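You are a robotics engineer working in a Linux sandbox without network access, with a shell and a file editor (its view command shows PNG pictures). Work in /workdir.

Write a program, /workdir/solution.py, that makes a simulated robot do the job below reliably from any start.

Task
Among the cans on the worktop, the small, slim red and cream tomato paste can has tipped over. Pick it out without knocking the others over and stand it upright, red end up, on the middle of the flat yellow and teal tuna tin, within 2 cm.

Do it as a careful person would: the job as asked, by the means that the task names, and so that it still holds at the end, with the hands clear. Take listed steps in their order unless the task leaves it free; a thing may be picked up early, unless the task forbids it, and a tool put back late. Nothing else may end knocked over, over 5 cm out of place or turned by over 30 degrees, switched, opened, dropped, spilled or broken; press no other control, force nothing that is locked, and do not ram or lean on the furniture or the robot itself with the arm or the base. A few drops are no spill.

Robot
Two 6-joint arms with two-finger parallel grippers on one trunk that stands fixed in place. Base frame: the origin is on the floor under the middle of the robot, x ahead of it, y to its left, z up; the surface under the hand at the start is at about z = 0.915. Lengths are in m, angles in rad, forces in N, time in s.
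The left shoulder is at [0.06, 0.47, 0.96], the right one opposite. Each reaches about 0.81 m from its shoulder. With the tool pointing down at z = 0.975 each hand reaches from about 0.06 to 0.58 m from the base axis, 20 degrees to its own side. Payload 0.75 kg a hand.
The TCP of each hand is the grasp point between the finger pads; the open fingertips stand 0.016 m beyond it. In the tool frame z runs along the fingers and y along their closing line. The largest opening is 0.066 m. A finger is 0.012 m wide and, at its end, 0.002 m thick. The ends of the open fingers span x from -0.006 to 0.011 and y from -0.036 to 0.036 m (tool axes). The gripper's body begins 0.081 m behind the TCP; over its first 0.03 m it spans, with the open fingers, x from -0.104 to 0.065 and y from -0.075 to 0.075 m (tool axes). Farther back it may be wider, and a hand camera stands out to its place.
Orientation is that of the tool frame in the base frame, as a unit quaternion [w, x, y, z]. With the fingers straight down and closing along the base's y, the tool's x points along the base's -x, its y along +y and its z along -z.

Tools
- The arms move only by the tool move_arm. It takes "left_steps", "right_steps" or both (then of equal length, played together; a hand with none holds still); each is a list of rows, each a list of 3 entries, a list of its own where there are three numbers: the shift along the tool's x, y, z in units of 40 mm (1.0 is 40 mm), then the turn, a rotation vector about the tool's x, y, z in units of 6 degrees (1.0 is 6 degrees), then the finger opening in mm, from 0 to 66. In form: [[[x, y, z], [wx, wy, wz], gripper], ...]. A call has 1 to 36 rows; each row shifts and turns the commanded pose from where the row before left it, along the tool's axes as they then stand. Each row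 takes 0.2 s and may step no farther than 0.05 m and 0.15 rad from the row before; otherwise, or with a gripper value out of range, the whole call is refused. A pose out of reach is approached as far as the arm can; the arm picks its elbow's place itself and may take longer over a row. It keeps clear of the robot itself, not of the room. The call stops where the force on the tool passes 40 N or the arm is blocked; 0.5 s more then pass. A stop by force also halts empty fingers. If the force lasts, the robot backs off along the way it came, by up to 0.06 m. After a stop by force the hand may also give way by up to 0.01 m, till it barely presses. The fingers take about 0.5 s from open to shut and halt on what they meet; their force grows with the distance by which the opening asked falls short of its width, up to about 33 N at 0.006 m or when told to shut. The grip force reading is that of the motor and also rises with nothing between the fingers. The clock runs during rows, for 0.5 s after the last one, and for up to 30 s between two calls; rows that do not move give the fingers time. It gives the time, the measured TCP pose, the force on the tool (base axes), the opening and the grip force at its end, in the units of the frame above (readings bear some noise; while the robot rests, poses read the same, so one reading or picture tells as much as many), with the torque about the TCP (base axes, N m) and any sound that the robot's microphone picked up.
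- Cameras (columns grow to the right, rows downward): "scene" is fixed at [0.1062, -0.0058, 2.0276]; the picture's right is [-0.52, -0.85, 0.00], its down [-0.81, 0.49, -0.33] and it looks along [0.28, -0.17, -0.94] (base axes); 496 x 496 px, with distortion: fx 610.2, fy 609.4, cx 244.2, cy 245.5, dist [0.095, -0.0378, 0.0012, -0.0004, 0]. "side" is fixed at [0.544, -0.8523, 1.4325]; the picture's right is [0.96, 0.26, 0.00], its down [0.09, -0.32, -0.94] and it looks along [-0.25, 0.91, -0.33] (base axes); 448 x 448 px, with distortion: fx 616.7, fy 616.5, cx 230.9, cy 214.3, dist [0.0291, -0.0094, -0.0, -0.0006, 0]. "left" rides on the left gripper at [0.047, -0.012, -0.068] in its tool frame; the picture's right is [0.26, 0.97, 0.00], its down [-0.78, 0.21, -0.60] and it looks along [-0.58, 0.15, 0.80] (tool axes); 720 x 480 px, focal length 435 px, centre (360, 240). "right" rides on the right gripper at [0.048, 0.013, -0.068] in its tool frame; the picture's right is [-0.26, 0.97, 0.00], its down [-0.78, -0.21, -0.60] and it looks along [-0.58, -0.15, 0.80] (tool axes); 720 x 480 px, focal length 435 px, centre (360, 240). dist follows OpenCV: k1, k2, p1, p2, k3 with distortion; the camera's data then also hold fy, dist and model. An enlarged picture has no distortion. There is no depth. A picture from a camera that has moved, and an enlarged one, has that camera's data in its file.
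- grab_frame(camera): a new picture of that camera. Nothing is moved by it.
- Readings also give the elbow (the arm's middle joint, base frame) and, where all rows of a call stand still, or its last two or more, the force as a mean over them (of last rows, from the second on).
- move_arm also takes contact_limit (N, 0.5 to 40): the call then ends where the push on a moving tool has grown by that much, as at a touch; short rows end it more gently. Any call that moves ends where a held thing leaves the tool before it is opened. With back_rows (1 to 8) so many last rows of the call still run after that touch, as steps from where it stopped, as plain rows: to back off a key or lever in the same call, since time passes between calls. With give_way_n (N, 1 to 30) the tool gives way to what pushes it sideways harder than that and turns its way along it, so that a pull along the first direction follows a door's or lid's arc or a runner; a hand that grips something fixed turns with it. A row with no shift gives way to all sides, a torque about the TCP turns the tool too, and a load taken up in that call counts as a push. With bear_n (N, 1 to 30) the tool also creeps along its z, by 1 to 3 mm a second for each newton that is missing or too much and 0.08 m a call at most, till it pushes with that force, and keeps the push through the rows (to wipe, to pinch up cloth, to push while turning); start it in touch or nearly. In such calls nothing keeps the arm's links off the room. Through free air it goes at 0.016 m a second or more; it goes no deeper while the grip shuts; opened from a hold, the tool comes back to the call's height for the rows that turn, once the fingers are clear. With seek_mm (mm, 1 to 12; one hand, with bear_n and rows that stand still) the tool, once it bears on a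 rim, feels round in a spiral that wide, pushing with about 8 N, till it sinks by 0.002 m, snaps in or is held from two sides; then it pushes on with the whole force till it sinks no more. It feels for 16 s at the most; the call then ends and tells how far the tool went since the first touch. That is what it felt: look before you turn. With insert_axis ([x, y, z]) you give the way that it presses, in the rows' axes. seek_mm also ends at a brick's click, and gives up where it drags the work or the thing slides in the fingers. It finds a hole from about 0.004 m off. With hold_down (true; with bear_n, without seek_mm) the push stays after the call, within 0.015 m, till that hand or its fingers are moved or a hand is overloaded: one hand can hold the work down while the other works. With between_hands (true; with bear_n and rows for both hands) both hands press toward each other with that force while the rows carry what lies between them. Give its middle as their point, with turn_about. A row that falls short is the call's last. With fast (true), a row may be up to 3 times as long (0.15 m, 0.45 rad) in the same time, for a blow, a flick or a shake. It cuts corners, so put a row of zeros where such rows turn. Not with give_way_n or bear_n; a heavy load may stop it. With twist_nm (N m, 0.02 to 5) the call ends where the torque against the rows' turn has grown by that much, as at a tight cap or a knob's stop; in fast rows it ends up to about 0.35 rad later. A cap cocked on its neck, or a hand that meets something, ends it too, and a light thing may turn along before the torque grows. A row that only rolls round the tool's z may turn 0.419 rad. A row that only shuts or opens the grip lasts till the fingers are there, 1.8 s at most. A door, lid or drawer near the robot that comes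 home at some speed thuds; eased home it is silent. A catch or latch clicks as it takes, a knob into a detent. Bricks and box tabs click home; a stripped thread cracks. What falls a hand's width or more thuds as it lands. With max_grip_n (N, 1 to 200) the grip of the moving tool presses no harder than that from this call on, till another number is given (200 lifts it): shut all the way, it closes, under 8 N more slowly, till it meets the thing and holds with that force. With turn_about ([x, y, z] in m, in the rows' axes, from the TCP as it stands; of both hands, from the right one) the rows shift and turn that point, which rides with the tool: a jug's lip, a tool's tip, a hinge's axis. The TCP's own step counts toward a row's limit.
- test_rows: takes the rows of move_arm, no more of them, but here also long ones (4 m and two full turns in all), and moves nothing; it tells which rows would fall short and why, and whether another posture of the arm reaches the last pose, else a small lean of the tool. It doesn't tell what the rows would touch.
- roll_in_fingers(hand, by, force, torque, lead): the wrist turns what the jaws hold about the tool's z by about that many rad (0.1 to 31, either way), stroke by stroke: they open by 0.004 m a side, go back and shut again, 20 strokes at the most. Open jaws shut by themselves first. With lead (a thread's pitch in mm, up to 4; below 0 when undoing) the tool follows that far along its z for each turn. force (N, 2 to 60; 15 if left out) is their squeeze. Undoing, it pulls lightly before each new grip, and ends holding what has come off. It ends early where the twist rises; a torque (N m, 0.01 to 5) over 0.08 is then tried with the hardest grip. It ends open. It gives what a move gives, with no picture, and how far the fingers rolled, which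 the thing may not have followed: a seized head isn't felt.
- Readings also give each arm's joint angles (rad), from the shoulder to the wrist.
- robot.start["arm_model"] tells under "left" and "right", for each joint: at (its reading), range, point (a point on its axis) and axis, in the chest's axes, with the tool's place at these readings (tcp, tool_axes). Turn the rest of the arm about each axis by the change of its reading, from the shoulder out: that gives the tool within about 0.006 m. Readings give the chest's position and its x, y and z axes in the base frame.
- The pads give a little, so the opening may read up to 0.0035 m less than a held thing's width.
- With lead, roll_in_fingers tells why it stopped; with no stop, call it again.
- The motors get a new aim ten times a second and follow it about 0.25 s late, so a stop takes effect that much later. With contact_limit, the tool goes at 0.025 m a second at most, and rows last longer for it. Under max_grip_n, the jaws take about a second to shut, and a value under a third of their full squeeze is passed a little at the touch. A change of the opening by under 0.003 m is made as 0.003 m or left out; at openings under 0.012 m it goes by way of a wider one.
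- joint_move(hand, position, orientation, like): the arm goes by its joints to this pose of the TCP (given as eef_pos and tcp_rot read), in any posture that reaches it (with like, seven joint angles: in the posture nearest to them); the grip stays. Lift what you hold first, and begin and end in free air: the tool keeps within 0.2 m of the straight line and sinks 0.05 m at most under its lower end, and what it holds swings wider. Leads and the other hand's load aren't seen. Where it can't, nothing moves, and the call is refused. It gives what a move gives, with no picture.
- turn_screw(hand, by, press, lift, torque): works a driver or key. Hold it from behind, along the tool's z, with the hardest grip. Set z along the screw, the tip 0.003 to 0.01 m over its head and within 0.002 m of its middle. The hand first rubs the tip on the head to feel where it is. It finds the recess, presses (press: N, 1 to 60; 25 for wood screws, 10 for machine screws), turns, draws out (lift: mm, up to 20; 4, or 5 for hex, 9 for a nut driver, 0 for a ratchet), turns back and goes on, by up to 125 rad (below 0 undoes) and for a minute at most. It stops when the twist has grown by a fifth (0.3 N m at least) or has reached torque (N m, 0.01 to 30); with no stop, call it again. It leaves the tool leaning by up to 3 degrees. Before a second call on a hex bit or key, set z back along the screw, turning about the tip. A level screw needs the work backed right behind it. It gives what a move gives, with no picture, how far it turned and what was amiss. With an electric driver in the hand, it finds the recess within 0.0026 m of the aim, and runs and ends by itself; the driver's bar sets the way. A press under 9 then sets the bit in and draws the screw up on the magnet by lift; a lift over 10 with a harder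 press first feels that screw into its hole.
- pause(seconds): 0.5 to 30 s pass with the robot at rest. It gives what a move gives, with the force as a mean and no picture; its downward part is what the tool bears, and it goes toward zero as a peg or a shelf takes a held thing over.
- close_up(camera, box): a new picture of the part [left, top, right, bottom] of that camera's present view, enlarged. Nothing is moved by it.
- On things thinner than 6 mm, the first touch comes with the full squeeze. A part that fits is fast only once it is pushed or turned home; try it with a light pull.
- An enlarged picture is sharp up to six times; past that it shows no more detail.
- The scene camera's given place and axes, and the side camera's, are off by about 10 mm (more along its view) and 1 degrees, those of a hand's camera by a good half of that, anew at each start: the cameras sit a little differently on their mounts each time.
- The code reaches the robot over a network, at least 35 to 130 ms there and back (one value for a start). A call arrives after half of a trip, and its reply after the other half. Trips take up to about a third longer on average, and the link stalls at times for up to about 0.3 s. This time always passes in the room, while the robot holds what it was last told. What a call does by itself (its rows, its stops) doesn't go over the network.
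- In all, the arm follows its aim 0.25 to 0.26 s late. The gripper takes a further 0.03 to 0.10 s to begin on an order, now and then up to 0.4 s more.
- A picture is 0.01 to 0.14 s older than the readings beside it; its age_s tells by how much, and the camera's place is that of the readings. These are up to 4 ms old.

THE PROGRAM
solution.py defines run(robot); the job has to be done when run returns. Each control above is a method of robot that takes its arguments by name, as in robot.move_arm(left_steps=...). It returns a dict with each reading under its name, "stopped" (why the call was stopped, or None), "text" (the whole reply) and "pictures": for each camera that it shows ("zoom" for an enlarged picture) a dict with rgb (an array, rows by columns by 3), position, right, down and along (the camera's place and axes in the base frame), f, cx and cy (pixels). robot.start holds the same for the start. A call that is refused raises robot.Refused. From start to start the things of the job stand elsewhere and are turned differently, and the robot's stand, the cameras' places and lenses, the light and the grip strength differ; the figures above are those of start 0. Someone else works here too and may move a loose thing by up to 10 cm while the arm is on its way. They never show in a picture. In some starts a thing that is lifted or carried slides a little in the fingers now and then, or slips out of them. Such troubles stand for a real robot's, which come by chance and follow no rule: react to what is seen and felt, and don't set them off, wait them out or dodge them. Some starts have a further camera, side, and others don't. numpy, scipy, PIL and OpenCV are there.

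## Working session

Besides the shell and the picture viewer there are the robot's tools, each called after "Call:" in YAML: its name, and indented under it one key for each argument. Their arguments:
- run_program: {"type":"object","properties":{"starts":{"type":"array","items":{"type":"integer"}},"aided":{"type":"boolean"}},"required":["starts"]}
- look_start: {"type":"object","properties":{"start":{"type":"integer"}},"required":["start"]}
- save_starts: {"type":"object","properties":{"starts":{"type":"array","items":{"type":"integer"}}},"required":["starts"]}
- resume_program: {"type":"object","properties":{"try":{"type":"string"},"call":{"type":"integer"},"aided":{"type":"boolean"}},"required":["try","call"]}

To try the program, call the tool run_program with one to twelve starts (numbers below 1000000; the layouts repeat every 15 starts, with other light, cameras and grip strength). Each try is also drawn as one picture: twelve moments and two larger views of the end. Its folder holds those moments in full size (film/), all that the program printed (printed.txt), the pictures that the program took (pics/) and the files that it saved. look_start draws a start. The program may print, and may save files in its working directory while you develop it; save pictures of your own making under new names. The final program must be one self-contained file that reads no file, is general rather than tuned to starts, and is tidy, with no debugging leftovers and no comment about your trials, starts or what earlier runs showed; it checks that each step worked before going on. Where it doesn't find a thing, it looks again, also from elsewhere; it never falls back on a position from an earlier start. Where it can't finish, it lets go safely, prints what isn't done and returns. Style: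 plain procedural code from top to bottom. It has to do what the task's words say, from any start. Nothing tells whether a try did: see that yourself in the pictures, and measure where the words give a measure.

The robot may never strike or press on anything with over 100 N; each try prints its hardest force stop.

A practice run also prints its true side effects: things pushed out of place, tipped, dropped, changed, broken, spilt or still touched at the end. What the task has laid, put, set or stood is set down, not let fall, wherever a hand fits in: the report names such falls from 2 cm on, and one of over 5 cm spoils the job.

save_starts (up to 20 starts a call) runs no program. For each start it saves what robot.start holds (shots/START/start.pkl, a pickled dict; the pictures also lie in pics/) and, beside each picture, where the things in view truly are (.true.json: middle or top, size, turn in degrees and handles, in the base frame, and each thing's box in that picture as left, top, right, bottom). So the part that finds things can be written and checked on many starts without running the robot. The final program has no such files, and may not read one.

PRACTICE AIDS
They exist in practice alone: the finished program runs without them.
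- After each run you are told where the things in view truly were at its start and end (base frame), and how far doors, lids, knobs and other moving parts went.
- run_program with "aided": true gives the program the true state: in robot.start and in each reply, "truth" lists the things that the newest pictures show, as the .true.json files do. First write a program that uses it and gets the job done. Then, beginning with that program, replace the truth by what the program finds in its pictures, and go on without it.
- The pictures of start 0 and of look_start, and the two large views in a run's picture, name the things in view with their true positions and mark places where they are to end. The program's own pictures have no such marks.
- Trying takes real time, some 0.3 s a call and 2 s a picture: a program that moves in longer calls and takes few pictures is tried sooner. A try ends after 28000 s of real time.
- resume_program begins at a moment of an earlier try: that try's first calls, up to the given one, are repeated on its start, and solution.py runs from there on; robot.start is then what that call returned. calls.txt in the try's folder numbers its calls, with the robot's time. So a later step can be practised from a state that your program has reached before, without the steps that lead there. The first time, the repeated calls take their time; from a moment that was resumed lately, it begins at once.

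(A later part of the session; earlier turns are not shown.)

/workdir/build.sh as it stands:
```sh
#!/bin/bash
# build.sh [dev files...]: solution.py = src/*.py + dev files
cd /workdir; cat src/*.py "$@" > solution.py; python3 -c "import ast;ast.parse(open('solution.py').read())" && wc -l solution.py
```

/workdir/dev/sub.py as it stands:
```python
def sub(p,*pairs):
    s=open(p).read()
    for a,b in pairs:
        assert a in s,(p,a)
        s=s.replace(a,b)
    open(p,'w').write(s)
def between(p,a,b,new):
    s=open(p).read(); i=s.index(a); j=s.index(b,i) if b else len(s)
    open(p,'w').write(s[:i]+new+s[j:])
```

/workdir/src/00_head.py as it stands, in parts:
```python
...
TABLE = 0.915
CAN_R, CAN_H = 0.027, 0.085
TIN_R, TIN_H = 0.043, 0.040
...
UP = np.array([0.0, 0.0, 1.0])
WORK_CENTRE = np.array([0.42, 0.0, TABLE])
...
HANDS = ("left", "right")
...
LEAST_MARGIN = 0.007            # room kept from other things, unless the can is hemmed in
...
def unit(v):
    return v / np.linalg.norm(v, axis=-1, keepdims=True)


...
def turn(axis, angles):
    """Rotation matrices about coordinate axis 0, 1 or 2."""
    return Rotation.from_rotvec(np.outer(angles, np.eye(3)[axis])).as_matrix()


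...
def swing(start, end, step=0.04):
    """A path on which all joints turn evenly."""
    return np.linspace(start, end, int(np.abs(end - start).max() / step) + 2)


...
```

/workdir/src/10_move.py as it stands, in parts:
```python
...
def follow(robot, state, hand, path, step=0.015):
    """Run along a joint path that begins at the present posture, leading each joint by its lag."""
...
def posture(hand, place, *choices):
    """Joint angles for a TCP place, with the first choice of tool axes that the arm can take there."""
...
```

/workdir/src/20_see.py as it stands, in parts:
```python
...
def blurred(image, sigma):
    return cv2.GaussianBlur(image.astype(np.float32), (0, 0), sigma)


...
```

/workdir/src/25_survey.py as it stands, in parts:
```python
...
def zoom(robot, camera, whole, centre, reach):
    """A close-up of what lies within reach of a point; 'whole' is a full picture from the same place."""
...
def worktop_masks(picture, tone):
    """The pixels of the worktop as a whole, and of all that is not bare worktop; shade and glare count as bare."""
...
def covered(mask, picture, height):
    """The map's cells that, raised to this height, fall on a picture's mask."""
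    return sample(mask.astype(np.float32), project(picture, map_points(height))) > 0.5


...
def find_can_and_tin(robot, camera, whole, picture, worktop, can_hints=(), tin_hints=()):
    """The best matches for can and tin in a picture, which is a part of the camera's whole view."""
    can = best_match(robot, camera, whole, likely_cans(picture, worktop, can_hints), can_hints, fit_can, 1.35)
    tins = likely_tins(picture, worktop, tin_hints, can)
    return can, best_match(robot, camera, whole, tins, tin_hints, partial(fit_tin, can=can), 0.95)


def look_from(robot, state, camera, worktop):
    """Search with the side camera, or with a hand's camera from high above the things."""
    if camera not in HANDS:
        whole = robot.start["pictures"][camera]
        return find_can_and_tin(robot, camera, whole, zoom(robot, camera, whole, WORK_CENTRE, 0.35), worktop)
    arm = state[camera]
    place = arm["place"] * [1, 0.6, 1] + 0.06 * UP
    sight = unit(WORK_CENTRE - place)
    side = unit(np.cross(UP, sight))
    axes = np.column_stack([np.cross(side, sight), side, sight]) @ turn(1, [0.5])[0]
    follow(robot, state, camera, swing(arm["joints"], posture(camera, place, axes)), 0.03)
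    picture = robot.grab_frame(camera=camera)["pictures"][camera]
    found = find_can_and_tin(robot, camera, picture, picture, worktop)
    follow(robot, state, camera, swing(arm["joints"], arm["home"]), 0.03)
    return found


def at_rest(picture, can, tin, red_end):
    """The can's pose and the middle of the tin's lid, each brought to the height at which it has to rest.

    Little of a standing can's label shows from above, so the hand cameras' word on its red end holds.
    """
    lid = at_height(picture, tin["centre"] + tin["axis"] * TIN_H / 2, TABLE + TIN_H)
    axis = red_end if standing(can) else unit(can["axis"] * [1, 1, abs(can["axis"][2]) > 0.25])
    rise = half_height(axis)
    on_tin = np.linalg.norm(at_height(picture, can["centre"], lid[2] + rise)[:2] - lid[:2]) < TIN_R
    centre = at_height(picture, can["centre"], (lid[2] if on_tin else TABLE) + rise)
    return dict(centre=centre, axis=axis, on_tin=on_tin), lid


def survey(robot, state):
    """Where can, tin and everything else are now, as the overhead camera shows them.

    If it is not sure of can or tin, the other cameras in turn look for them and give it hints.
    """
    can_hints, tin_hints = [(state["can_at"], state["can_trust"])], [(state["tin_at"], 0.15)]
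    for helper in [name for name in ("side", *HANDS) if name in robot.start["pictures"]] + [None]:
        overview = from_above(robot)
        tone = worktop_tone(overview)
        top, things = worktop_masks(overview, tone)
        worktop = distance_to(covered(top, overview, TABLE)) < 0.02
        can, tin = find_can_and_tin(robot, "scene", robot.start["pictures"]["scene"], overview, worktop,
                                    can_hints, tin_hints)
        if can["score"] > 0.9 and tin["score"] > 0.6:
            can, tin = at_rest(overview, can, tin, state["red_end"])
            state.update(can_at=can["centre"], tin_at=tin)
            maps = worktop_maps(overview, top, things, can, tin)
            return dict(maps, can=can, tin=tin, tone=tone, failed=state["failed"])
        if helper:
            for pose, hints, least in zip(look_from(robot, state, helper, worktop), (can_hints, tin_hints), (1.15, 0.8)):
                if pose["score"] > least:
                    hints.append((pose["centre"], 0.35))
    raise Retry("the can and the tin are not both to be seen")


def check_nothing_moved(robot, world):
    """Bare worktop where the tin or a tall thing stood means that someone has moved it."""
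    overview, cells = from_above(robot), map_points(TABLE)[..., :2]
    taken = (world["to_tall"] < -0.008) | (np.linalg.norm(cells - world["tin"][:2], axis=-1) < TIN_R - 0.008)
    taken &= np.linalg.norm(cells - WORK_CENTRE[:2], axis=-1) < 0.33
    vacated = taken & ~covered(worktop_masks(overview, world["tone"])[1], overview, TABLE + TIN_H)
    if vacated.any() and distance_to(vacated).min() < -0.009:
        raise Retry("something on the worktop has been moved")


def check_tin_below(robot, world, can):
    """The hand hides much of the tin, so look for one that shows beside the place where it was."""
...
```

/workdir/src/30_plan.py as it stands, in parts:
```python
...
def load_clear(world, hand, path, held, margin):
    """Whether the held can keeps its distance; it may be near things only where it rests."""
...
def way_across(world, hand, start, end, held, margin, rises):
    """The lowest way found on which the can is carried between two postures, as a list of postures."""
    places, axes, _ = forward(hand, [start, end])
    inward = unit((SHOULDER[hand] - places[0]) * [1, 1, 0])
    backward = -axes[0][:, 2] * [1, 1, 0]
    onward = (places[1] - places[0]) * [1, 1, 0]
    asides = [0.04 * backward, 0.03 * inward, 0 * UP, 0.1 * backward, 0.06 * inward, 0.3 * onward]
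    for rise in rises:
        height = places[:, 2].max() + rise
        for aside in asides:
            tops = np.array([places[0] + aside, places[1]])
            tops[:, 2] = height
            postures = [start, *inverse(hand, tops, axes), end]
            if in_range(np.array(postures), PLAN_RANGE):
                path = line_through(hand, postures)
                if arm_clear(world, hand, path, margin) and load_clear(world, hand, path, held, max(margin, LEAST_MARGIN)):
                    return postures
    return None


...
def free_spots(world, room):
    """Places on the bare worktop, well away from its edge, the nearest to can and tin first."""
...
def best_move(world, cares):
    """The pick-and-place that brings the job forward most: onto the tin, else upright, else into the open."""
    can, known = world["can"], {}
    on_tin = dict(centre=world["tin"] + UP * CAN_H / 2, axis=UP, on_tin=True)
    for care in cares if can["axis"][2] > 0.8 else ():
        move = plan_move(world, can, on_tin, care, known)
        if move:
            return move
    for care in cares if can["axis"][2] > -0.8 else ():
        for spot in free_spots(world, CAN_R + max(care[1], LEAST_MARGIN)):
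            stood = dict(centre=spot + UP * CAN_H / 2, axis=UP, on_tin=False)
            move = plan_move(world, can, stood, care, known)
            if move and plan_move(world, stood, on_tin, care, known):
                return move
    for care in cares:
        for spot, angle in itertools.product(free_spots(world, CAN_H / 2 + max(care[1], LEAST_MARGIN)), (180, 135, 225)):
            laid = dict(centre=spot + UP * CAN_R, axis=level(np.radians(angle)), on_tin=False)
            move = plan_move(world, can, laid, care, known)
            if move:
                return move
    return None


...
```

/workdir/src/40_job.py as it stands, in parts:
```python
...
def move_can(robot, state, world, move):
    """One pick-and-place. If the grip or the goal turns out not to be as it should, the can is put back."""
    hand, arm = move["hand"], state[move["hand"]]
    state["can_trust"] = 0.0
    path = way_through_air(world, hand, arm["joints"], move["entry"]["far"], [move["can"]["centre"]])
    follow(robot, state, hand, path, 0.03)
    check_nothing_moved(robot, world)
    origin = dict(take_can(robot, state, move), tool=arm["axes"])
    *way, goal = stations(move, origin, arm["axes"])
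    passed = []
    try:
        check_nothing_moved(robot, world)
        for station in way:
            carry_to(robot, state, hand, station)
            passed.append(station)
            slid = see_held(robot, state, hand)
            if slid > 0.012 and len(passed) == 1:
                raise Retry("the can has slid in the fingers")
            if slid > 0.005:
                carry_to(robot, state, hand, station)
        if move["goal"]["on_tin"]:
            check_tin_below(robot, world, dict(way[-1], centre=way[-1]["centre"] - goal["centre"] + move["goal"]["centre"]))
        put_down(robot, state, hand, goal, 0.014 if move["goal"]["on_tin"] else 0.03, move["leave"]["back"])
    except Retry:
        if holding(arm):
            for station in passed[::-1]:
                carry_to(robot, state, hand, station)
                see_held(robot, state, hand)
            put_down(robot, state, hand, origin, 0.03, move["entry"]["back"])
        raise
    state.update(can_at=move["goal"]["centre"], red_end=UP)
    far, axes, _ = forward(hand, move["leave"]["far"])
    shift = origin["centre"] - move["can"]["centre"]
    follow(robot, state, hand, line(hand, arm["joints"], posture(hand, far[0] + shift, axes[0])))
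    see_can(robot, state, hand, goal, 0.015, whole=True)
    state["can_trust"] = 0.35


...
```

```bash
cd /workdir && python3 - <<'EOF'
exec(open('dev/sub.py').read())
p='src/25_survey.py'
between(p,'def look_from(','def at_rest(','''def look_from(robot, state, camera, aim, worktop):
    """Search round a point with the side camera, or with a hand's camera from high above the things."""
    if camera not in HANDS:
        whole = robot.start["pictures"][camera]
        return find_can_and_tin(robot, camera, whole, zoom(robot, camera, whole, aim, 0.35), worktop)
    arm = state[camera]
    place = arm["place"] * [1, 0.6, 1] + 0.06 * UP
    sight = unit(aim - place)
    side = unit(np.cross(UP, sight))
    axes = np.column_stack([np.cross(side, sight), side, sight]) @ turn(1, [0.5])[0]
    follow(robot, state, camera, swing(arm["joints"], posture(camera, place, axes)), 0.03)
    picture = robot.grab_frame(camera=camera)["pictures"][camera]
    found = find_can_and_tin(robot, camera, picture, picture, worktop)
    follow(robot, state, camera, swing(arm["joints"], arm["home"]), 0.03)
    return found


''')
sub(p,('''    for helper in [name for name in ("side", *HANDS) if name in robot.start["pictures"]] + [None]:
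''','''    helpers = [("side", WORK_CENTRE)] if "side" in robot.start["pictures"] else []
    helpers += [(hand, WORK_CENTRE - [nearer, 0, 0]) for nearer in (0.0, 0.15) for hand in HANDS]
    for helper in helpers + [None]:
'''),
('''            return dict(maps, can=can, tin=tin, tone=tone, failed=state["failed"])
''','''            return dict(maps, can=can, tin=tin, tone=tone, rgb=overview["rgb"], failed=state["failed"])
'''),
('''            for pose, hints, least in zip(look_from(robot, state, helper, worktop), (can_hints, tin_hints), (1.15, 0.8)):
''','''            found = look_from(robot, state, *helper, worktop)
            for pose, hints, least in zip(found, (can_hints, tin_hints), (1.15, 0.8)):
'''),
('''    vacated = taken & ~covered(worktop_masks(overview, world["tone"])[1], overview, TABLE + TIN_H)
''','''    changed = blurred(np.abs(blurred(overview["rgb"], 1) - blurred(world["rgb"], 1)).max(axis=2), 3) > 12
    bare = worktop_masks(overview, world["tone"])[1] == 0
    vacated = taken & covered(bare & changed, overview, TABLE + TIN_H)
'''))
p='src/30_plan.py'
sub(p,('''    asides = [0.04''','''    berth = max(margin, LEAST_MARGIN)
    asides = [0.04'''),
('load_clear(world, hand, path, held, max(margin, LEAST_MARGIN))','load_clear(world, hand, path, held, berth)'),
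('''        for spot, angle in itertools.product(free_spots(world, CAN_H / 2 + max(care[1], LEAST_MARGIN)), (180, 135, 225)):
''','''        spots = free_spots(world, CAN_H / 2 + max(care[1], LEAST_MARGIN))
        for spot, angle in itertools.product(spots, (180, 135, 225)):
'''))
p='src/40_job.py'
sub(p,('''            check_tin_below(robot, world, dict(way[-1], centre=way[-1]["centre"] - goal["centre"] + move["goal"]["centre"]))
''','''            check_tin_below(robot, world, dict(way[-1], centre=way[-1]["centre"] - shift))
'''),
('''    passed = []
''','''    shift, passed = origin["centre"] - move["can"]["centre"], []
'''),
('''    shift = origin["centre"] - move["can"]["centre"]
    follow''','''    follow'''))
EOF
awk 'length>120{print FILENAME": "FNR}' src/*.py; cat dev/handlook.py; grep -n "shift" src/40_job.py
```

```text
# ======== dev: no side camera, and the overhead camera is less sure
_fct=find_can_and_tin
def find_can_and_tin(robot,camera,*a):
    can,tin=_fct(robot,camera,*a)
    if camera=='scene': can['score']=min(can['score']-trust(a[3],can['centre']),0.6)+trust(a[3][1:],can['centre'])
    say('PRINT look',camera,'%.2f'%can['score'],can['centre'].round(3),'%.2f'%tin['score'],tin['centre'].round(3)); return can,tin
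ATTEMPTS=5
_run2=run
def run(robot):
    robot.start['pictures'].pop('side',None); _run2(robot)
91:    The fixed cameras and the arm's readings disagree by about the same shift all along the way.
94:    across, shift = line(hand, lifted, over), can["centre"] - move["can"]["centre"]
96:    poses = [dict(centre=place + shift + axes @ move["held"]["centre"], axis=axes @ move["held"]["axis"], tool=axes)
111:    shift, passed = origin["centre"] - move["can"]["centre"], []
123:            check_tin_below(robot, world, dict(way[-1], centre=way[-1]["centre"] - shift))
134:    follow(robot, state, hand, line(hand, arm["joints"], posture(hand, far[0] + shift, axes[0])))
```

```bash
cd /workdir && ./build.sh dev/wrap.py dev/handlook.py && cat dev/brief.sh
```

```text
1188 solution.py
#!/bin/bash
for d in /workdir/runs/$1_start*; do echo "== $(basename $d)"; grep -E "SURVEY|MOVE|STOP|PRINT|NONE|lower|slid ([5-9]|[0-9][0-9]) " $d/out.txt | cut -c1-${2:-190}; done
```

Call:
run_program:
  starts: [26]
  aided: true

```text
start 26: the program ran to its end; ended at 237 s after 209 calls; force stops 0; side effects: none; picture: runs/020_start26/film.png
truly, at the start (base frame, m): tomato paste can middle [0.43, 0.006, 0.942], turned -90.0 degrees; tuna can middle [0.277, -0.079, 0.935], turned -107.0 degrees; buckle middle [0.375, 0.455, 0.92], turned -60.0 degrees; brass key middle [0.342, 0.554, 0.916], turned to -0.0 degrees (shut -70.0, open 70.0); steel key middle [0.378, 0.532, 0.916], turned to -0.0 degrees (shut -70.0, open 70.0); house keys middle [0.37, 0.56, 0.916], turned -100.0 degrees; gum pack flap middle [0.361, 0.647, 0.939], turned to -0.0 degrees (shut 0.0, open 150.0); gum pack middle [0.361, 0.665, 0.932], turned -98.0 degrees; dark coffee pod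 middle [0.539, -0.508, 0.939], turned -73.0 degrees; mild coffee pod middle [0.538, -0.564, 0.939], turned -102.0 degrees; white mug middle [0.551, -0.386, 0.961], turned -120.0 degrees; phone middle [0.5, 0.32, 0.92], turned -12.0 degrees; coffee pod tray middle [0.54, -0.57, 0.926], turned -90.0 degrees; decaf coffee pod middle [0.536, -0.62, 0.939], turned -96.0 degrees; ginger soda can middle [0.51, -0.24, 0.976], turned -90.0 degrees; lanyard middle [0.521, 0.626, 0.92]
truly, at the end (base frame, m): tomato paste can middle [0.276, -0.077, 0.997], turned 58.0 degrees; tuna can middle [0.277, -0.079, 0.935], turned -107.0 degrees; buckle middle [0.375, 0.455, 0.92], turned -60.0 degrees; brass key middle [0.342, 0.554, 0.916], turned to -0.0 degrees (shut -70.0, open 70.0); steel key middle [0.378, 0.532, 0.916], turned to -0.0 degrees (shut -70.0, open 70.0); house keys middle [0.37, 0.56, 0.916], turned -100.0 degrees; dark coffee pod middle [0.539, -0.508, 0.939], turned -73.0 degrees; mild coffee pod middle [0.538, -0.564, 0.939], turned -102.0 degrees; white mug middle [0.551, -0.386, 0.961], turned -120.0 degrees; phone middle [0.5, 0.32, 0.92], turned -12.0 degrees; coffee pod tray middle [0.54, -0.57, 0.926], turned -90.0 degrees; decaf coffee pod middle [0.536, -0.62, 0.939], turned -96.0 degrees; lanyard middle [0.521, 0.626, 0.92]; ginger soda can middle [0.51, -0.24, 0.976], turned -90.0 degrees; cherry fizz can middle [0.38, 0.15, 0.976], turned -90.0 degrees; coffee maker lid middle [0.679, -0.49, 1.141], turned to -0.0 degrees (shut 0.0, open 85.0)
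truly, parts that move: brass key turns from -70 (shut) to 70 (open) degrees: -0 at the start, -0 to -0 on the way, -0 at the end; steel key turns from -70 (shut) to 70 (open) degrees: -0 at the start, -0 to -0 on the way, -0 at the end; gum pack flap turns from 0 (shut) to 150 (open) degrees: -0 at the start, -0 to -0 on the way, -0 at the end; coffee maker lid turns from 0 (shut) to 85 (open) degrees: -0 at the start, -0 to -0 on the way, -0 at the end; coffee maker brew button slides from 0 (shut) to 2 (open) mm: -0 at the start, -0 to -0 on the way, -0 at the end; bar top drawer slides from 0 (shut) to 210 (open) mm: 0 at the start, 0 to 0 on the way, 0 at the end
Starting over: the can is not where it was.
Done: the can stands on the tin, red end up, 2 mm off its middle.
```

```bash
cd /workdir && dev/brief.sh 020 150 && ./build.sh dev/wrap.py
```

```text
== 020_start26
   0.0 PRINT look scene 0.60 [0.428 0.017 0.95 ] 1.03 [ 0.274 -0.068  0.941]
   5.6 PRINT look left 1.62 [0.438 0.015 0.94 ] 0.58 [ 0.617 -0.414  0.933]
  13.2 PRINT look scene 0.95 [0.428 0.017 0.95 ] 1.03 [ 0.274 -0.067  0.942]
  13.2 SURVEY [0.4311 0.0159 0.942 ] [-1. -0.  0.] tin [ 0.2758 -0.0688  0.955 ] off inf TRUE [0.43, 0.006, 0.942] tilt 90 tin [0.277, -0.079, 0.935]
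  13.2 MOVE left al 0.008 dp 0.003 end 1 lean 32 from v0 to -19 goal [0.4    0.     0.9575] lift [-0.0212 -0.      0.0545] 0.1s
  57.0 lower True [  1.5   0.5 -23. ] z [7, 5, 0, -1, -1, -5, -9, -13, -17, -21, -23, -23, -23, -23] fz [-5, 1, 4, 5, 4, 4, 4, 4, 5, 8, 9, 0] sense [-
  67.2 PRINT look scene 0.60 [0.389 0.009 0.973] 1.19 [ 0.274 -0.067  0.943]
  72.9 PRINT look left 1.36 [0.4   0.007 0.959] 0.59 [ 0.615 -0.068  0.923]
  80.7 PRINT look scene 0.95 [0.389 0.009 0.973] 1.18 [ 0.274 -0.067  0.943]
  80.7 SURVEY [0.394  0.0075 0.9575] [0. 0. 1.] tin [ 0.2758 -0.0687  0.955 ] off inf TRUE [0.393, -0.003, 0.957] tilt 0 tin [0.277, -0.079, 0.935]
  80.7 MOVE left al 0.008 dp 0.003 end 1.0 lean 45 from -19 to -19 goal [ 0.2758 -0.0687  0.9975] lift [-0.0267  0.0093  0.068 ] 0.0s
  90.9 PRINT Starting over: the can is not where it was. TRUE [0.393, 0.049, 0.957] tilt 0 tin [0.277, -0.079, 0.935]
  97.1 PRINT look scene 0.60 [0.39  0.061 0.971] 1.18 [ 0.274 -0.067  0.943]
 102.9 PRINT look left 1.12 [0.397 0.058 0.959] 0.61 [0.436 0.072 0.919]
 118.1 PRINT look scene 0.60 [0.391 0.061 0.969] 1.18 [ 0.274 -0.067  0.942]
 123.7 PRINT look right 1.48 [0.373 0.049 0.97 ] 0.74 [ 0.253 -0.054  0.915]
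 131.4 PRINT look scene 0.95 [0.39  0.06  0.969] 1.19 [ 0.274 -0.067  0.943]
 131.4 SURVEY [0.3944 0.0598 0.9575] [0. 0. 1.] tin [ 0.2758 -0.0687  0.955 ] off inf TRUE [0.393, 0.049, 0.957] tilt 0 tin [0.277, -0.079, 0.935]
 131.4 MOVE right al 0.008 dp 0.003 end 1.0 lean 45 from 38 to 38 goal [ 0.2758 -0.0687  0.9975] lift [-0.0224 -0.0173  0.068 ] 0.0s
 170.2 lower True [ -0.1   2.1 -24.8] z [6, 0, 0, -2, -6, -10, -14, -17, -21, -24, -25, -25, -25] fz [-6, 4, 5, 5, 5, 6, 6, 8, 10, 13, 0] sense [ 1  1
 179.4 PRINT look scene 0.60 [ 0.274 -0.065  1.004] 1.15 [ 0.28  -0.072  0.91 ]
 185.1 PRINT look left 0.99 [0.36  0.189 1.028] 0.57 [ 0.619 -0.071  0.918]
 199.7 PRINT look scene 0.60 [ 0.274 -0.065  1.004] 1.15 [ 0.28  -0.072  0.909]
 205.2 PRINT look right 0.70 [0.355 0.308 0.909] 0.73 [ 0.256 -0.066  0.931]
 218.3 PRINT look scene 0.60 [ 0.274 -0.065  1.003] 1.13 [ 0.281 -0.072  0.907]
 224.5 PRINT look left 1.43 [ 0.287 -0.069  0.999] 0.99 [ 0.286 -0.07   0.937]
 234.4 PRINT look scene 0.95 [ 0.274 -0.065  1.004] 1.49 [ 0.281 -0.072  0.908]
 234.4 SURVEY [ 0.2753 -0.0667  0.9975] [0. 0. 1.] tin [ 0.2736 -0.0678  0.955 ] off 0.0020101871926244985 TRUE [0.276, -0.077, 0.997] tilt 0 tin [0.2
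 234.4 PRINT Done: the can stands on the tin, red end up, 2 mm off its middle. TRUE [0.276, -0.077, 0.997] tilt 0 tin [0.277, -0.079, 0.935]
1176 solution.py
```

Call:
run_program:
  starts: [17,4,6,20,33,38]

```text
start 17: the program ran to its end; ended at 120 s after 108 calls; force stops 0; side effects: none; picture: runs/021_start17/film.png
truly, at the start (base frame, m): tomato paste can middle [0.43, 0.056, 0.942], turned -90.0 degrees; tuna can middle [0.317, -0.191, 0.935], turned 46.0 degrees; buckle middle [0.375, 0.505, 0.92], turned -60.0 degrees; steel key middle [0.378, 0.582, 0.916], turned to -0.0 degrees (shut -70.0, open 70.0); brass key middle [0.342, 0.604, 0.916], turned to -0.0 degrees (shut -70.0, open 70.0); house keys middle [0.37, 0.61, 0.916], turned -100.0 degrees; gum pack flap middle [0.361, 0.697, 0.939], turned to -0.0 degrees (shut 0.0, open 150.0); dark coffee pod middle [0.539, -0.458, 0.939], turned -73.0 degrees; mild coffee pod middle [0.538, -0.514, 0.939], turned -102.0 degrees; phone middle [0.5, 0.37, 0.92], turned -12.0 degrees; cherry fizz can middle [0.38, 0.2, 0.976], turned -90.0 degrees; decaf coffee pod middle [0.536, -0.57, 0.939], turned -96.0 degrees; coffee pod tray middle [0.54, -0.52, 0.926], turned -90.0 degrees; gum pack middle [0.361, 0.715, 0.932], turned -98.0 degrees; white mug middle [0.551, -0.336, 0.961], turned -120.0 degrees; lanyard middle [0.521, 0.676, 0.92]
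truly, at the end (base frame, m): tomato paste can middle [0.319, -0.185, 0.997], turned 58.0 degrees; tuna can middle [0.317, -0.191, 0.935], turned 46.0 degrees; dark coffee pod middle [0.539, -0.458, 0.939], turned -73.0 degrees; mild coffee pod middle [0.538, -0.514, 0.939], turned -102.0 degrees; phone middle [0.5, 0.37, 0.92], turned -12.0 degrees; decaf coffee pod middle [0.536, -0.57, 0.939], turned -96.0 degrees; coffee pod tray middle [0.54, -0.52, 0.926], turned -90.0 degrees; cherry fizz can middle [0.38, 0.2, 0.976], turned -90.0 degrees; white mug middle [0.551, -0.336, 0.961], turned -120.0 degrees; coffee maker lid middle [0.679, -0.44, 1.141], turned to -0.0 degrees (shut 0.0, open 85.0); ginger soda can middle [0.51, -0.19, 0.976], turned -90.0 degrees; blue mug middle [0.539, -0.713, 0.961], turned 110.0 degrees; iced tea can middle [0.54, 0.19, 0.976], turned -90.0 degrees; coffee maker middle [0.738, -0.44, 1.024], turned -90.0 degrees
truly, parts that move: steel key turns from -70 (shut) to 70 (open) degrees: -0 at the start, -0 to -0 on the way, -0 at the end; brass key turns from -70 (shut) to 70 (open) degrees: -0 at the start, -0 to -0 on the way, -0 at the end; gum pack flap turns from 0 (shut) to 150 (open) degrees: -0 at the start, -0 to -0 on the way, -0 at the end; coffee maker lid turns from 0 (shut) to 85 (open) degrees: -0 at the start, -0 to -0 on the way, -0 at the end; coffee maker brew button slides from 0 (shut) to 2 (open) mm: -0 at the start, -0 to -0 on the way, -0 at the end
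Done: the can stands on the tin, red end up, 6 mm off its middle.

start 4: the program ran to its end; ended at 159 s after 131 calls; force stops 0; side effects: none; picture: runs/021_start4/film.png
truly, at the start (base frame, m): tomato paste can middle [0.48, 0.106, 0.942], turned -90.0 degrees; tuna can middle [0.46, -0.133, 0.935], turned -84.0 degrees; buckle middle [0.425, 0.555, 0.92], turned -60.0 degrees; cherry fizz can middle [0.43, 0.25, 0.976], turned -90.0 degrees; brass key middle [0.392, 0.654, 0.916], turned to -0.0 degrees (shut -70.0, open 70.0); steel key middle [0.428, 0.632, 0.916], turned to -0.0 degrees (shut -70.0, open 70.0); phone middle [0.55, 0.42, 0.92], turned -12.0 degrees; mild coffee pod middle [0.588, -0.464, 0.939], turned -102.0 degrees; decaf coffee pod middle [0.586, -0.52, 0.939], turned -96.0 degrees; dark coffee pod middle [0.589, -0.408, 0.939], turned -73.0 degrees; gum pack flap middle [0.411, 0.747, 0.939], turned to -0.0 degrees (shut 0.0, open 150.0); coffee pod tray middle [0.59, -0.47, 0.926], turned -90.0 degrees; gum pack middle [0.411, 0.765, 0.932], turned -98.0 degrees; blue mug middle [0.589, -0.663, 0.961], turned 110.0 degrees; iced tea can middle [0.59, 0.24, 0.976], turned -90.0 degrees; white mug middle [0.601, -0.286, 0.961], turned -120.0 degrees
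truly, at the end (base frame, m): tomato paste can middle [0.465, -0.133, 0.997], turned -158.0 degrees; tuna can middle [0.46, -0.133, 0.935], turned -84.0 degrees; buckle middle [0.425, 0.555, 0.92], turned -60.0 degrees; cherry fizz can middle [0.43, 0.25, 0.976], turned -90.0 degrees; brass key middle [0.392, 0.654, 0.916], turned to -0.0 degrees (shut -70.0, open 70.0); steel key middle [0.428, 0.632, 0.916], turned to -0.0 degrees (shut -70.0, open 70.0); phone middle [0.55, 0.42, 0.92], turned -12.0 degrees; mild coffee pod middle [0.588, -0.464, 0.939], turned -102.0 degrees; decaf coffee pod middle [0.586, -0.52, 0.939], turned -96.0 degrees; dark coffee pod middle [0.589, -0.408, 0.939], turned -73.0 degrees; gum pack flap middle [0.411, 0.747, 0.939], turned to -0.0 degrees (shut 0.0, open 150.0); coffee pod tray middle [0.59, -0.47, 0.926], turned -90.0 degrees; gum pack middle [0.411, 0.765, 0.932], turned -98.0 degrees; blue mug middle [0.589, -0.663, 0.961], turned 110.0 degrees; white mug middle [0.601, -0.286, 0.961], turned -120.0 degrees; iced tea can middle [0.59, 0.24, 0.976], turned -90.0 degrees
truly, parts that move: brass key turns from -70 (shut) to 70 (open) degrees: -0 at the start, -0 to -0 on the way, -0 at the end; steel key turns from -70 (shut) to 70 (open) degrees: -0 at the start, -0 to -0 on the way, -0 at the end; gum pack flap turns from 0 (shut) to 150 (open) degrees: -0 at the start, -0 to -0 on the way, -0 at the end; coffee maker lid turns from 0 (shut) to 85 (open) degrees: -0 at the start, -0 to -0 on the way, -0 at the end; coffee maker brew button slides from 0 (shut) to 2 (open) mm: -0 at the start, -0 to -0 on the way, -0 at the end
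Starting over: the can is not where it was.
Done: the can stands on the tin, red end up, 4 mm off its middle.

start 6: the program ran to its end; ended at 136 s after 126 calls; force stops 0; side effects: none; picture: runs/021_start6/film.png
truly, at the start (base frame, m): tomato paste can middle [0.43, 0.106, 0.942], turned -90.0 degrees; tuna can middle [0.344, -0.163, 0.935], turned -119.0 degrees; buckle middle [0.375, 0.555, 0.92], turned -60.0 degrees; cherry fizz can middle [0.38, 0.25, 0.976], turned -90.0 degrees; steel key middle [0.378, 0.632, 0.916], turned to -0.0 degrees (shut -70.0, open 70.0); brass key middle [0.342, 0.654, 0.916], turned to -0.0 degrees (shut -70.0, open 70.0); phone middle [0.5, 0.42, 0.92], turned -12.0 degrees; house keys middle [0.37, 0.66, 0.916], turned -100.0 degrees; mild coffee pod middle [0.538, -0.464, 0.939], turned -102.0 degrees; decaf coffee pod middle [0.536, -0.52, 0.939], turned -96.0 degrees; dark coffee pod middle [0.539, -0.408, 0.939], turned -73.0 degrees; coffee pod tray middle [0.54, -0.47, 0.926], turned -90.0 degrees; gum pack flap middle [0.361, 0.747, 0.939], turned to -0.0 degrees (shut 0.0, open 150.0); blue mug middle [0.539, -0.663, 0.961], turned 110.0 degrees; iced tea can middle [0.54, 0.24, 0.976], turned -90.0 degrees; white mug middle [0.551, -0.286, 0.961], turned -120.0 degrees
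truly, at the end (base frame, m): tomato paste can middle [0.35, -0.161, 0.997], turned 56.0 degrees; tuna can middle [0.344, -0.163, 0.935], turned -119.0 degrees; cherry fizz can middle [0.38, 0.25, 0.976], turned -90.0 degrees; brass key middle [0.342, 0.654, 0.916], turned to -0.0 degrees (shut -70.0, open 70.0); phone middle [0.5, 0.42, 0.92], turned -12.0 degrees; mild coffee pod middle [0.538, -0.464, 0.939], turned -102.0 degrees; decaf coffee pod middle [0.536, -0.52, 0.939], turned -96.0 degrees; dark coffee pod middle [0.539, -0.408, 0.939], turned -73.0 degrees; coffee pod tray middle [0.54, -0.47, 0.926], turned -90.0 degrees; gum pack flap middle [0.361, 0.747, 0.939], turned to -0.0 degrees (shut 0.0, open 150.0); blue mug middle [0.539, -0.663, 0.961], turned 110.0 degrees; white mug middle [0.551, -0.286, 0.961], turned -120.0 degrees; gum pack middle [0.361, 0.765, 0.932], turned -98.0 degrees; iced tea can middle [0.54, 0.24, 0.976], turned -90.0 degrees; color swatch case middle [0.628, 0.415, 0.918], turned -98.0 degrees; lanyard middle [0.521, 0.726, 0.92]
truly, parts that move: steel key turns from -70 (shut) to 70 (open) degrees: -0 at the start, -0 to -0 on the way, -0 at the end; brass key turns from -70 (shut) to 70 (open) degrees: -0 at the start, -0 to -0 on the way, -0 at the end; gum pack flap turns from 0 (shut) to 150 (open) degrees: -0 at the start, -0 to -0 on the way, -0 at the end; coffee maker lid turns from 0 (shut) to 85 (open) degrees: -0 at the start, -0 to -0 on the way, -0 at the end
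Starting over: the can is not where it was.
Done: the can stands on the tin, red end up, 7 mm off its middle.

start 20: the program ran to its end; ended at 115 s after 94 calls; force stops 0; side effects: none; picture: runs/021_start20/film.png
truly, at the start (base frame, m): tomato paste can middle [0.43, 0.106, 0.942], turned -90.0 degrees; tuna can middle [0.336, 0.053, 0.935], turned -55.0 degrees; buckle middle [0.375, 0.555, 0.92], turned -60.0 degrees; cherry fizz can middle [0.38, 0.25, 0.976], turned -90.0 degrees; steel key middle [0.378, 0.632, 0.916], turned to -0.0 degrees (shut -70.0, open 70.0); brass key middle [0.342, 0.654, 0.916], turned to -0.0 degrees (shut -70.0, open 70.0); phone middle [0.5, 0.42, 0.92], turned -12.0 degrees; house keys middle [0.37, 0.66, 0.916], turned -100.0 degrees; mild coffee pod middle [0.538, -0.464, 0.939], turned -102.0 degrees; decaf coffee pod middle [0.536, -0.52, 0.939], turned -96.0 degrees; dark coffee pod middle [0.539, -0.408, 0.939], turned -73.0 degrees; coffee pod tray middle [0.54, -0.47, 0.926], turned -90.0 degrees; gum pack flap middle [0.361, 0.747, 0.939], turned to -0.0 degrees (shut 0.0, open 150.0); blue mug middle [0.539, -0.663, 0.961], turned 110.0 degrees; iced tea can middle [0.54, 0.24, 0.976], turned -90.0 degrees; white mug middle [0.551, -0.286, 0.961], turned -120.0 degrees
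truly, at the end (base frame, m): tomato paste can middle [0.341, 0.056, 0.997], turned 65.0 degrees; tuna can middle [0.336, 0.053, 0.935], turned -55.0 degrees; buckle middle [0.375, 0.555, 0.92], turned -60.0 degrees; cherry fizz can middle [0.38, 0.25, 0.976], turned -90.0 degrees; steel key middle [0.378, 0.632, 0.916], turned to -0.0 degrees (shut -70.0, open 70.0); brass key middle [0.342, 0.654, 0.916], turned to -0.0 degrees (shut -70.0, open 70.0); phone middle [0.5, 0.42, 0.92], turned -12.0 degrees; mild coffee pod middle [0.538, -0.464, 0.939], turned -102.0 degrees; decaf coffee pod middle [0.536, -0.52, 0.939], turned -96.0 degrees; dark coffee pod middle [0.539, -0.408, 0.939], turned -73.0 degrees; coffee pod tray middle [0.54, -0.47, 0.926], turned -90.0 degrees; gum pack flap middle [0.361, 0.747, 0.939], turned to -0.0 degrees (shut 0.0, open 150.0); blue mug middle [0.539, -0.663, 0.961], turned 110.0 degrees; gum pack middle [0.361, 0.765, 0.932], turned -98.0 degrees; white mug middle [0.551, -0.286, 0.961], turned -120.0 degrees; iced tea can middle [0.54, 0.24, 0.976], turned -90.0 degrees
truly, parts that move: steel key turns from -70 (shut) to 70 (open) degrees: -0 at the start, -0 to -0 on the way, -0 at the end; brass key turns from -70 (shut) to 70 (open) degrees: -0 at the start, -0 to -0 on the way, -0 at the end; gum pack flap turns from 0 (shut) to 150 (open) degrees: -0 at the start, -0 to -0 on the way, -0 at the end; coffee maker lid turns from 0 (shut) to 85 (open) degrees: -0 at the start, -0 to -0 on the way, -0 at the end
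Done: the can stands on the tin, red end up, 7 mm off its middle.

start 33: the program ran to its end; ended at 148 s after 119 calls; force stops 0; side effects: none; picture: runs/021_start33/film.png
truly, at the start (base frame, m): tomato paste can middle [0.43, 0.056, 0.942], turned -90.0 degrees; tuna can middle [0.341, -0.05, 0.935], turned 106.0 degrees; buckle middle [0.375, 0.505, 0.92], turned -60.0 degrees; steel key middle [0.378, 0.582, 0.916], turned to -0.0 degrees (shut -70.0, open 70.0); brass key middle [0.342, 0.604, 0.916], turned to -0.0 degrees (shut -70.0, open 70.0); house keys middle [0.37, 0.61, 0.916], turned -100.0 degrees; gum pack flap middle [0.361, 0.697, 0.939], turned to -0.0 degrees (shut 0.0, open 150.0); dark coffee pod middle [0.539, -0.458, 0.939], turned -73.0 degrees; mild coffee pod middle [0.538, -0.514, 0.939], turned -102.0 degrees; phone middle [0.5, 0.37, 0.92], turned -12.0 degrees; decaf coffee pod middle [0.536, -0.57, 0.939], turned -96.0 degrees; cherry fizz can middle [0.38, 0.2, 0.976], turned -90.0 degrees; gum pack middle [0.361, 0.715, 0.932], turned -98.0 degrees; coffee pod tray middle [0.54, -0.52, 0.926], turned -90.0 degrees; white mug middle [0.551, -0.336, 0.961], turned -120.0 degrees; coffee maker lid middle [0.679, -0.44, 1.141], turned to -0.0 degrees (shut 0.0, open 85.0)
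truly, at the end (base frame, m): tomato paste can middle [0.338, -0.048, 0.997], turned 83.0 degrees; tuna can middle [0.341, -0.049, 0.935], turned 106.0 degrees; buckle middle [0.375, 0.505, 0.92], turned -60.0 degrees; dark coffee pod middle [0.539, -0.458, 0.939], turned -73.0 degrees; mild coffee pod middle [0.538, -0.514, 0.939], turned -102.0 degrees; phone middle [0.5, 0.37, 0.92], turned -12.0 degrees; decaf coffee pod middle [0.536, -0.57, 0.939], turned -96.0 degrees; cherry fizz can middle [0.38, 0.2, 0.976], turned -90.0 degrees; coffee pod tray middle [0.54, -0.52, 0.926], turned -90.0 degrees; white mug middle [0.551, -0.336, 0.961], turned -120.0 degrees; lanyard middle [0.521, 0.676, 0.92]; coffee maker lid middle [0.679, -0.44, 1.141], turned to -0.0 degrees (shut 0.0, open 85.0); ginger soda can middle [0.51, -0.19, 0.976], turned -90.0 degrees; blue mug middle [0.539, -0.713, 0.961], turned 110.0 degrees; iced tea can middle [0.54, 0.19, 0.976], turned -90.0 degrees; color swatch case middle [0.628, 0.365, 0.918], turned -98.0 degrees
truly, parts that move: steel key turns from -70 (shut) to 70 (open) degrees: -0 at the start, -0 to -0 on the way, -0 at the end; brass key turns from -70 (shut) to 70 (open) degrees: -0 at the start, -0 to -0 on the way, -0 at the end; gum pack flap turns from 0 (shut) to 150 (open) degrees: -0 at the start, -0 to -0 on the way, -0 at the end; coffee maker lid turns from 0 (shut) to 85 (open) degrees: -0 at the start, -0 to -0 on the way, -0 at the end
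Starting over: the left arm was stopped: stopped in row 6 (left hand): the held thing left the tool; the commanded pose is now the measured one.
Done: the can stands on the tin, red end up, 6 mm off its middle.

start 38: the program ran to its end; ended at 105 s after 89 calls; force stops 0; side effects: none; picture: runs/021_start38/film.png
truly, at the start (base frame, m): tomato paste can middle [0.43, 0.056, 0.942], turned -90.0 degrees; tuna can middle [0.342, -0.087, 0.935], turned -107.0 degrees; buckle middle [0.375, 0.505, 0.92], turned -60.0 degrees; steel key middle [0.378, 0.582, 0.916], turned to -0.0 degrees (shut -70.0, open 70.0); brass key middle [0.342, 0.604, 0.916], turned to -0.0 degrees (shut -70.0, open 70.0); house keys middle [0.37, 0.61, 0.916], turned -100.0 degrees; gum pack flap middle [0.361, 0.697, 0.939], turned to -0.0 degrees (shut 0.0, open 150.0); dark coffee pod middle [0.539, -0.458, 0.939], turned -73.0 degrees; mild coffee pod middle [0.538, -0.514, 0.939], turned -102.0 degrees; phone middle [0.5, 0.37, 0.92], turned -12.0 degrees; decaf coffee pod middle [0.536, -0.57, 0.939], turned -96.0 degrees; cherry fizz can middle [0.38, 0.2, 0.976], turned -90.0 degrees; coffee pod tray middle [0.54, -0.52, 0.926], turned -90.0 degrees; gum pack middle [0.361, 0.715, 0.932], turned -98.0 degrees; white mug middle [0.551, -0.336, 0.961], turned -120.0 degrees; coffee maker lid middle [0.679, -0.44, 1.141], turned to -0.0 degrees (shut 0.0, open 85.0)
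truly, at the end (base frame, m): tomato paste can middle [0.342, -0.085, 0.997], turned 65.0 degrees; tuna can middle [0.342, -0.087, 0.935], turned -107.0 degrees; buckle middle [0.375, 0.505, 0.92], turned -60.0 degrees; steel key middle [0.378, 0.582, 0.916], turned to -0.0 degrees (shut -70.0, open 70.0); brass key middle [0.342, 0.604, 0.916], turned to -0.0 degrees (shut -70.0, open 70.0); gum pack flap middle [0.361, 0.697, 0.939], turned to -0.0 degrees (shut 0.0, open 150.0); dark coffee pod middle [0.539, -0.458, 0.939], turned -73.0 degrees; mild coffee pod middle [0.538, -0.514, 0.939], turned -102.0 degrees; phone middle [0.5, 0.37, 0.92], turned -12.0 degrees; decaf coffee pod middle [0.536, -0.57, 0.939], turned -96.0 degrees; cherry fizz can middle [0.38, 0.2, 0.976], turned -90.0 degrees; coffee pod tray middle [0.54, -0.52, 0.926], turned -90.0 degrees; gum pack middle [0.361, 0.715, 0.932], turned -98.0 degrees; white mug middle [0.551, -0.336, 0.961], turned -120.0 degrees; coffee maker lid middle [0.679, -0.44, 1.141], turned to -0.0 degrees (shut 0.0, open 85.0); lanyard middle [0.521, 0.676, 0.92]
truly, parts that move: steel key turns from -70 (shut) to 70 (open) degrees: -0 at the start, -0 to -0 on the way, -0 at the end; brass key turns from -70 (shut) to 70 (open) degrees: -0 at the start, -0 to -0 on the way, -0 at the end; gum pack flap turns from 0 (shut) to 150 (open) degrees: -0 at the start, -0 to -0 on the way, -0 at the end; coffee maker lid turns from 0 (shut) to 85 (open) degrees: -0 at the start, -0 to -0 on the way, -0 at the end
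Done: the can stands on the tin, red end up, 1 mm off its middle.
```

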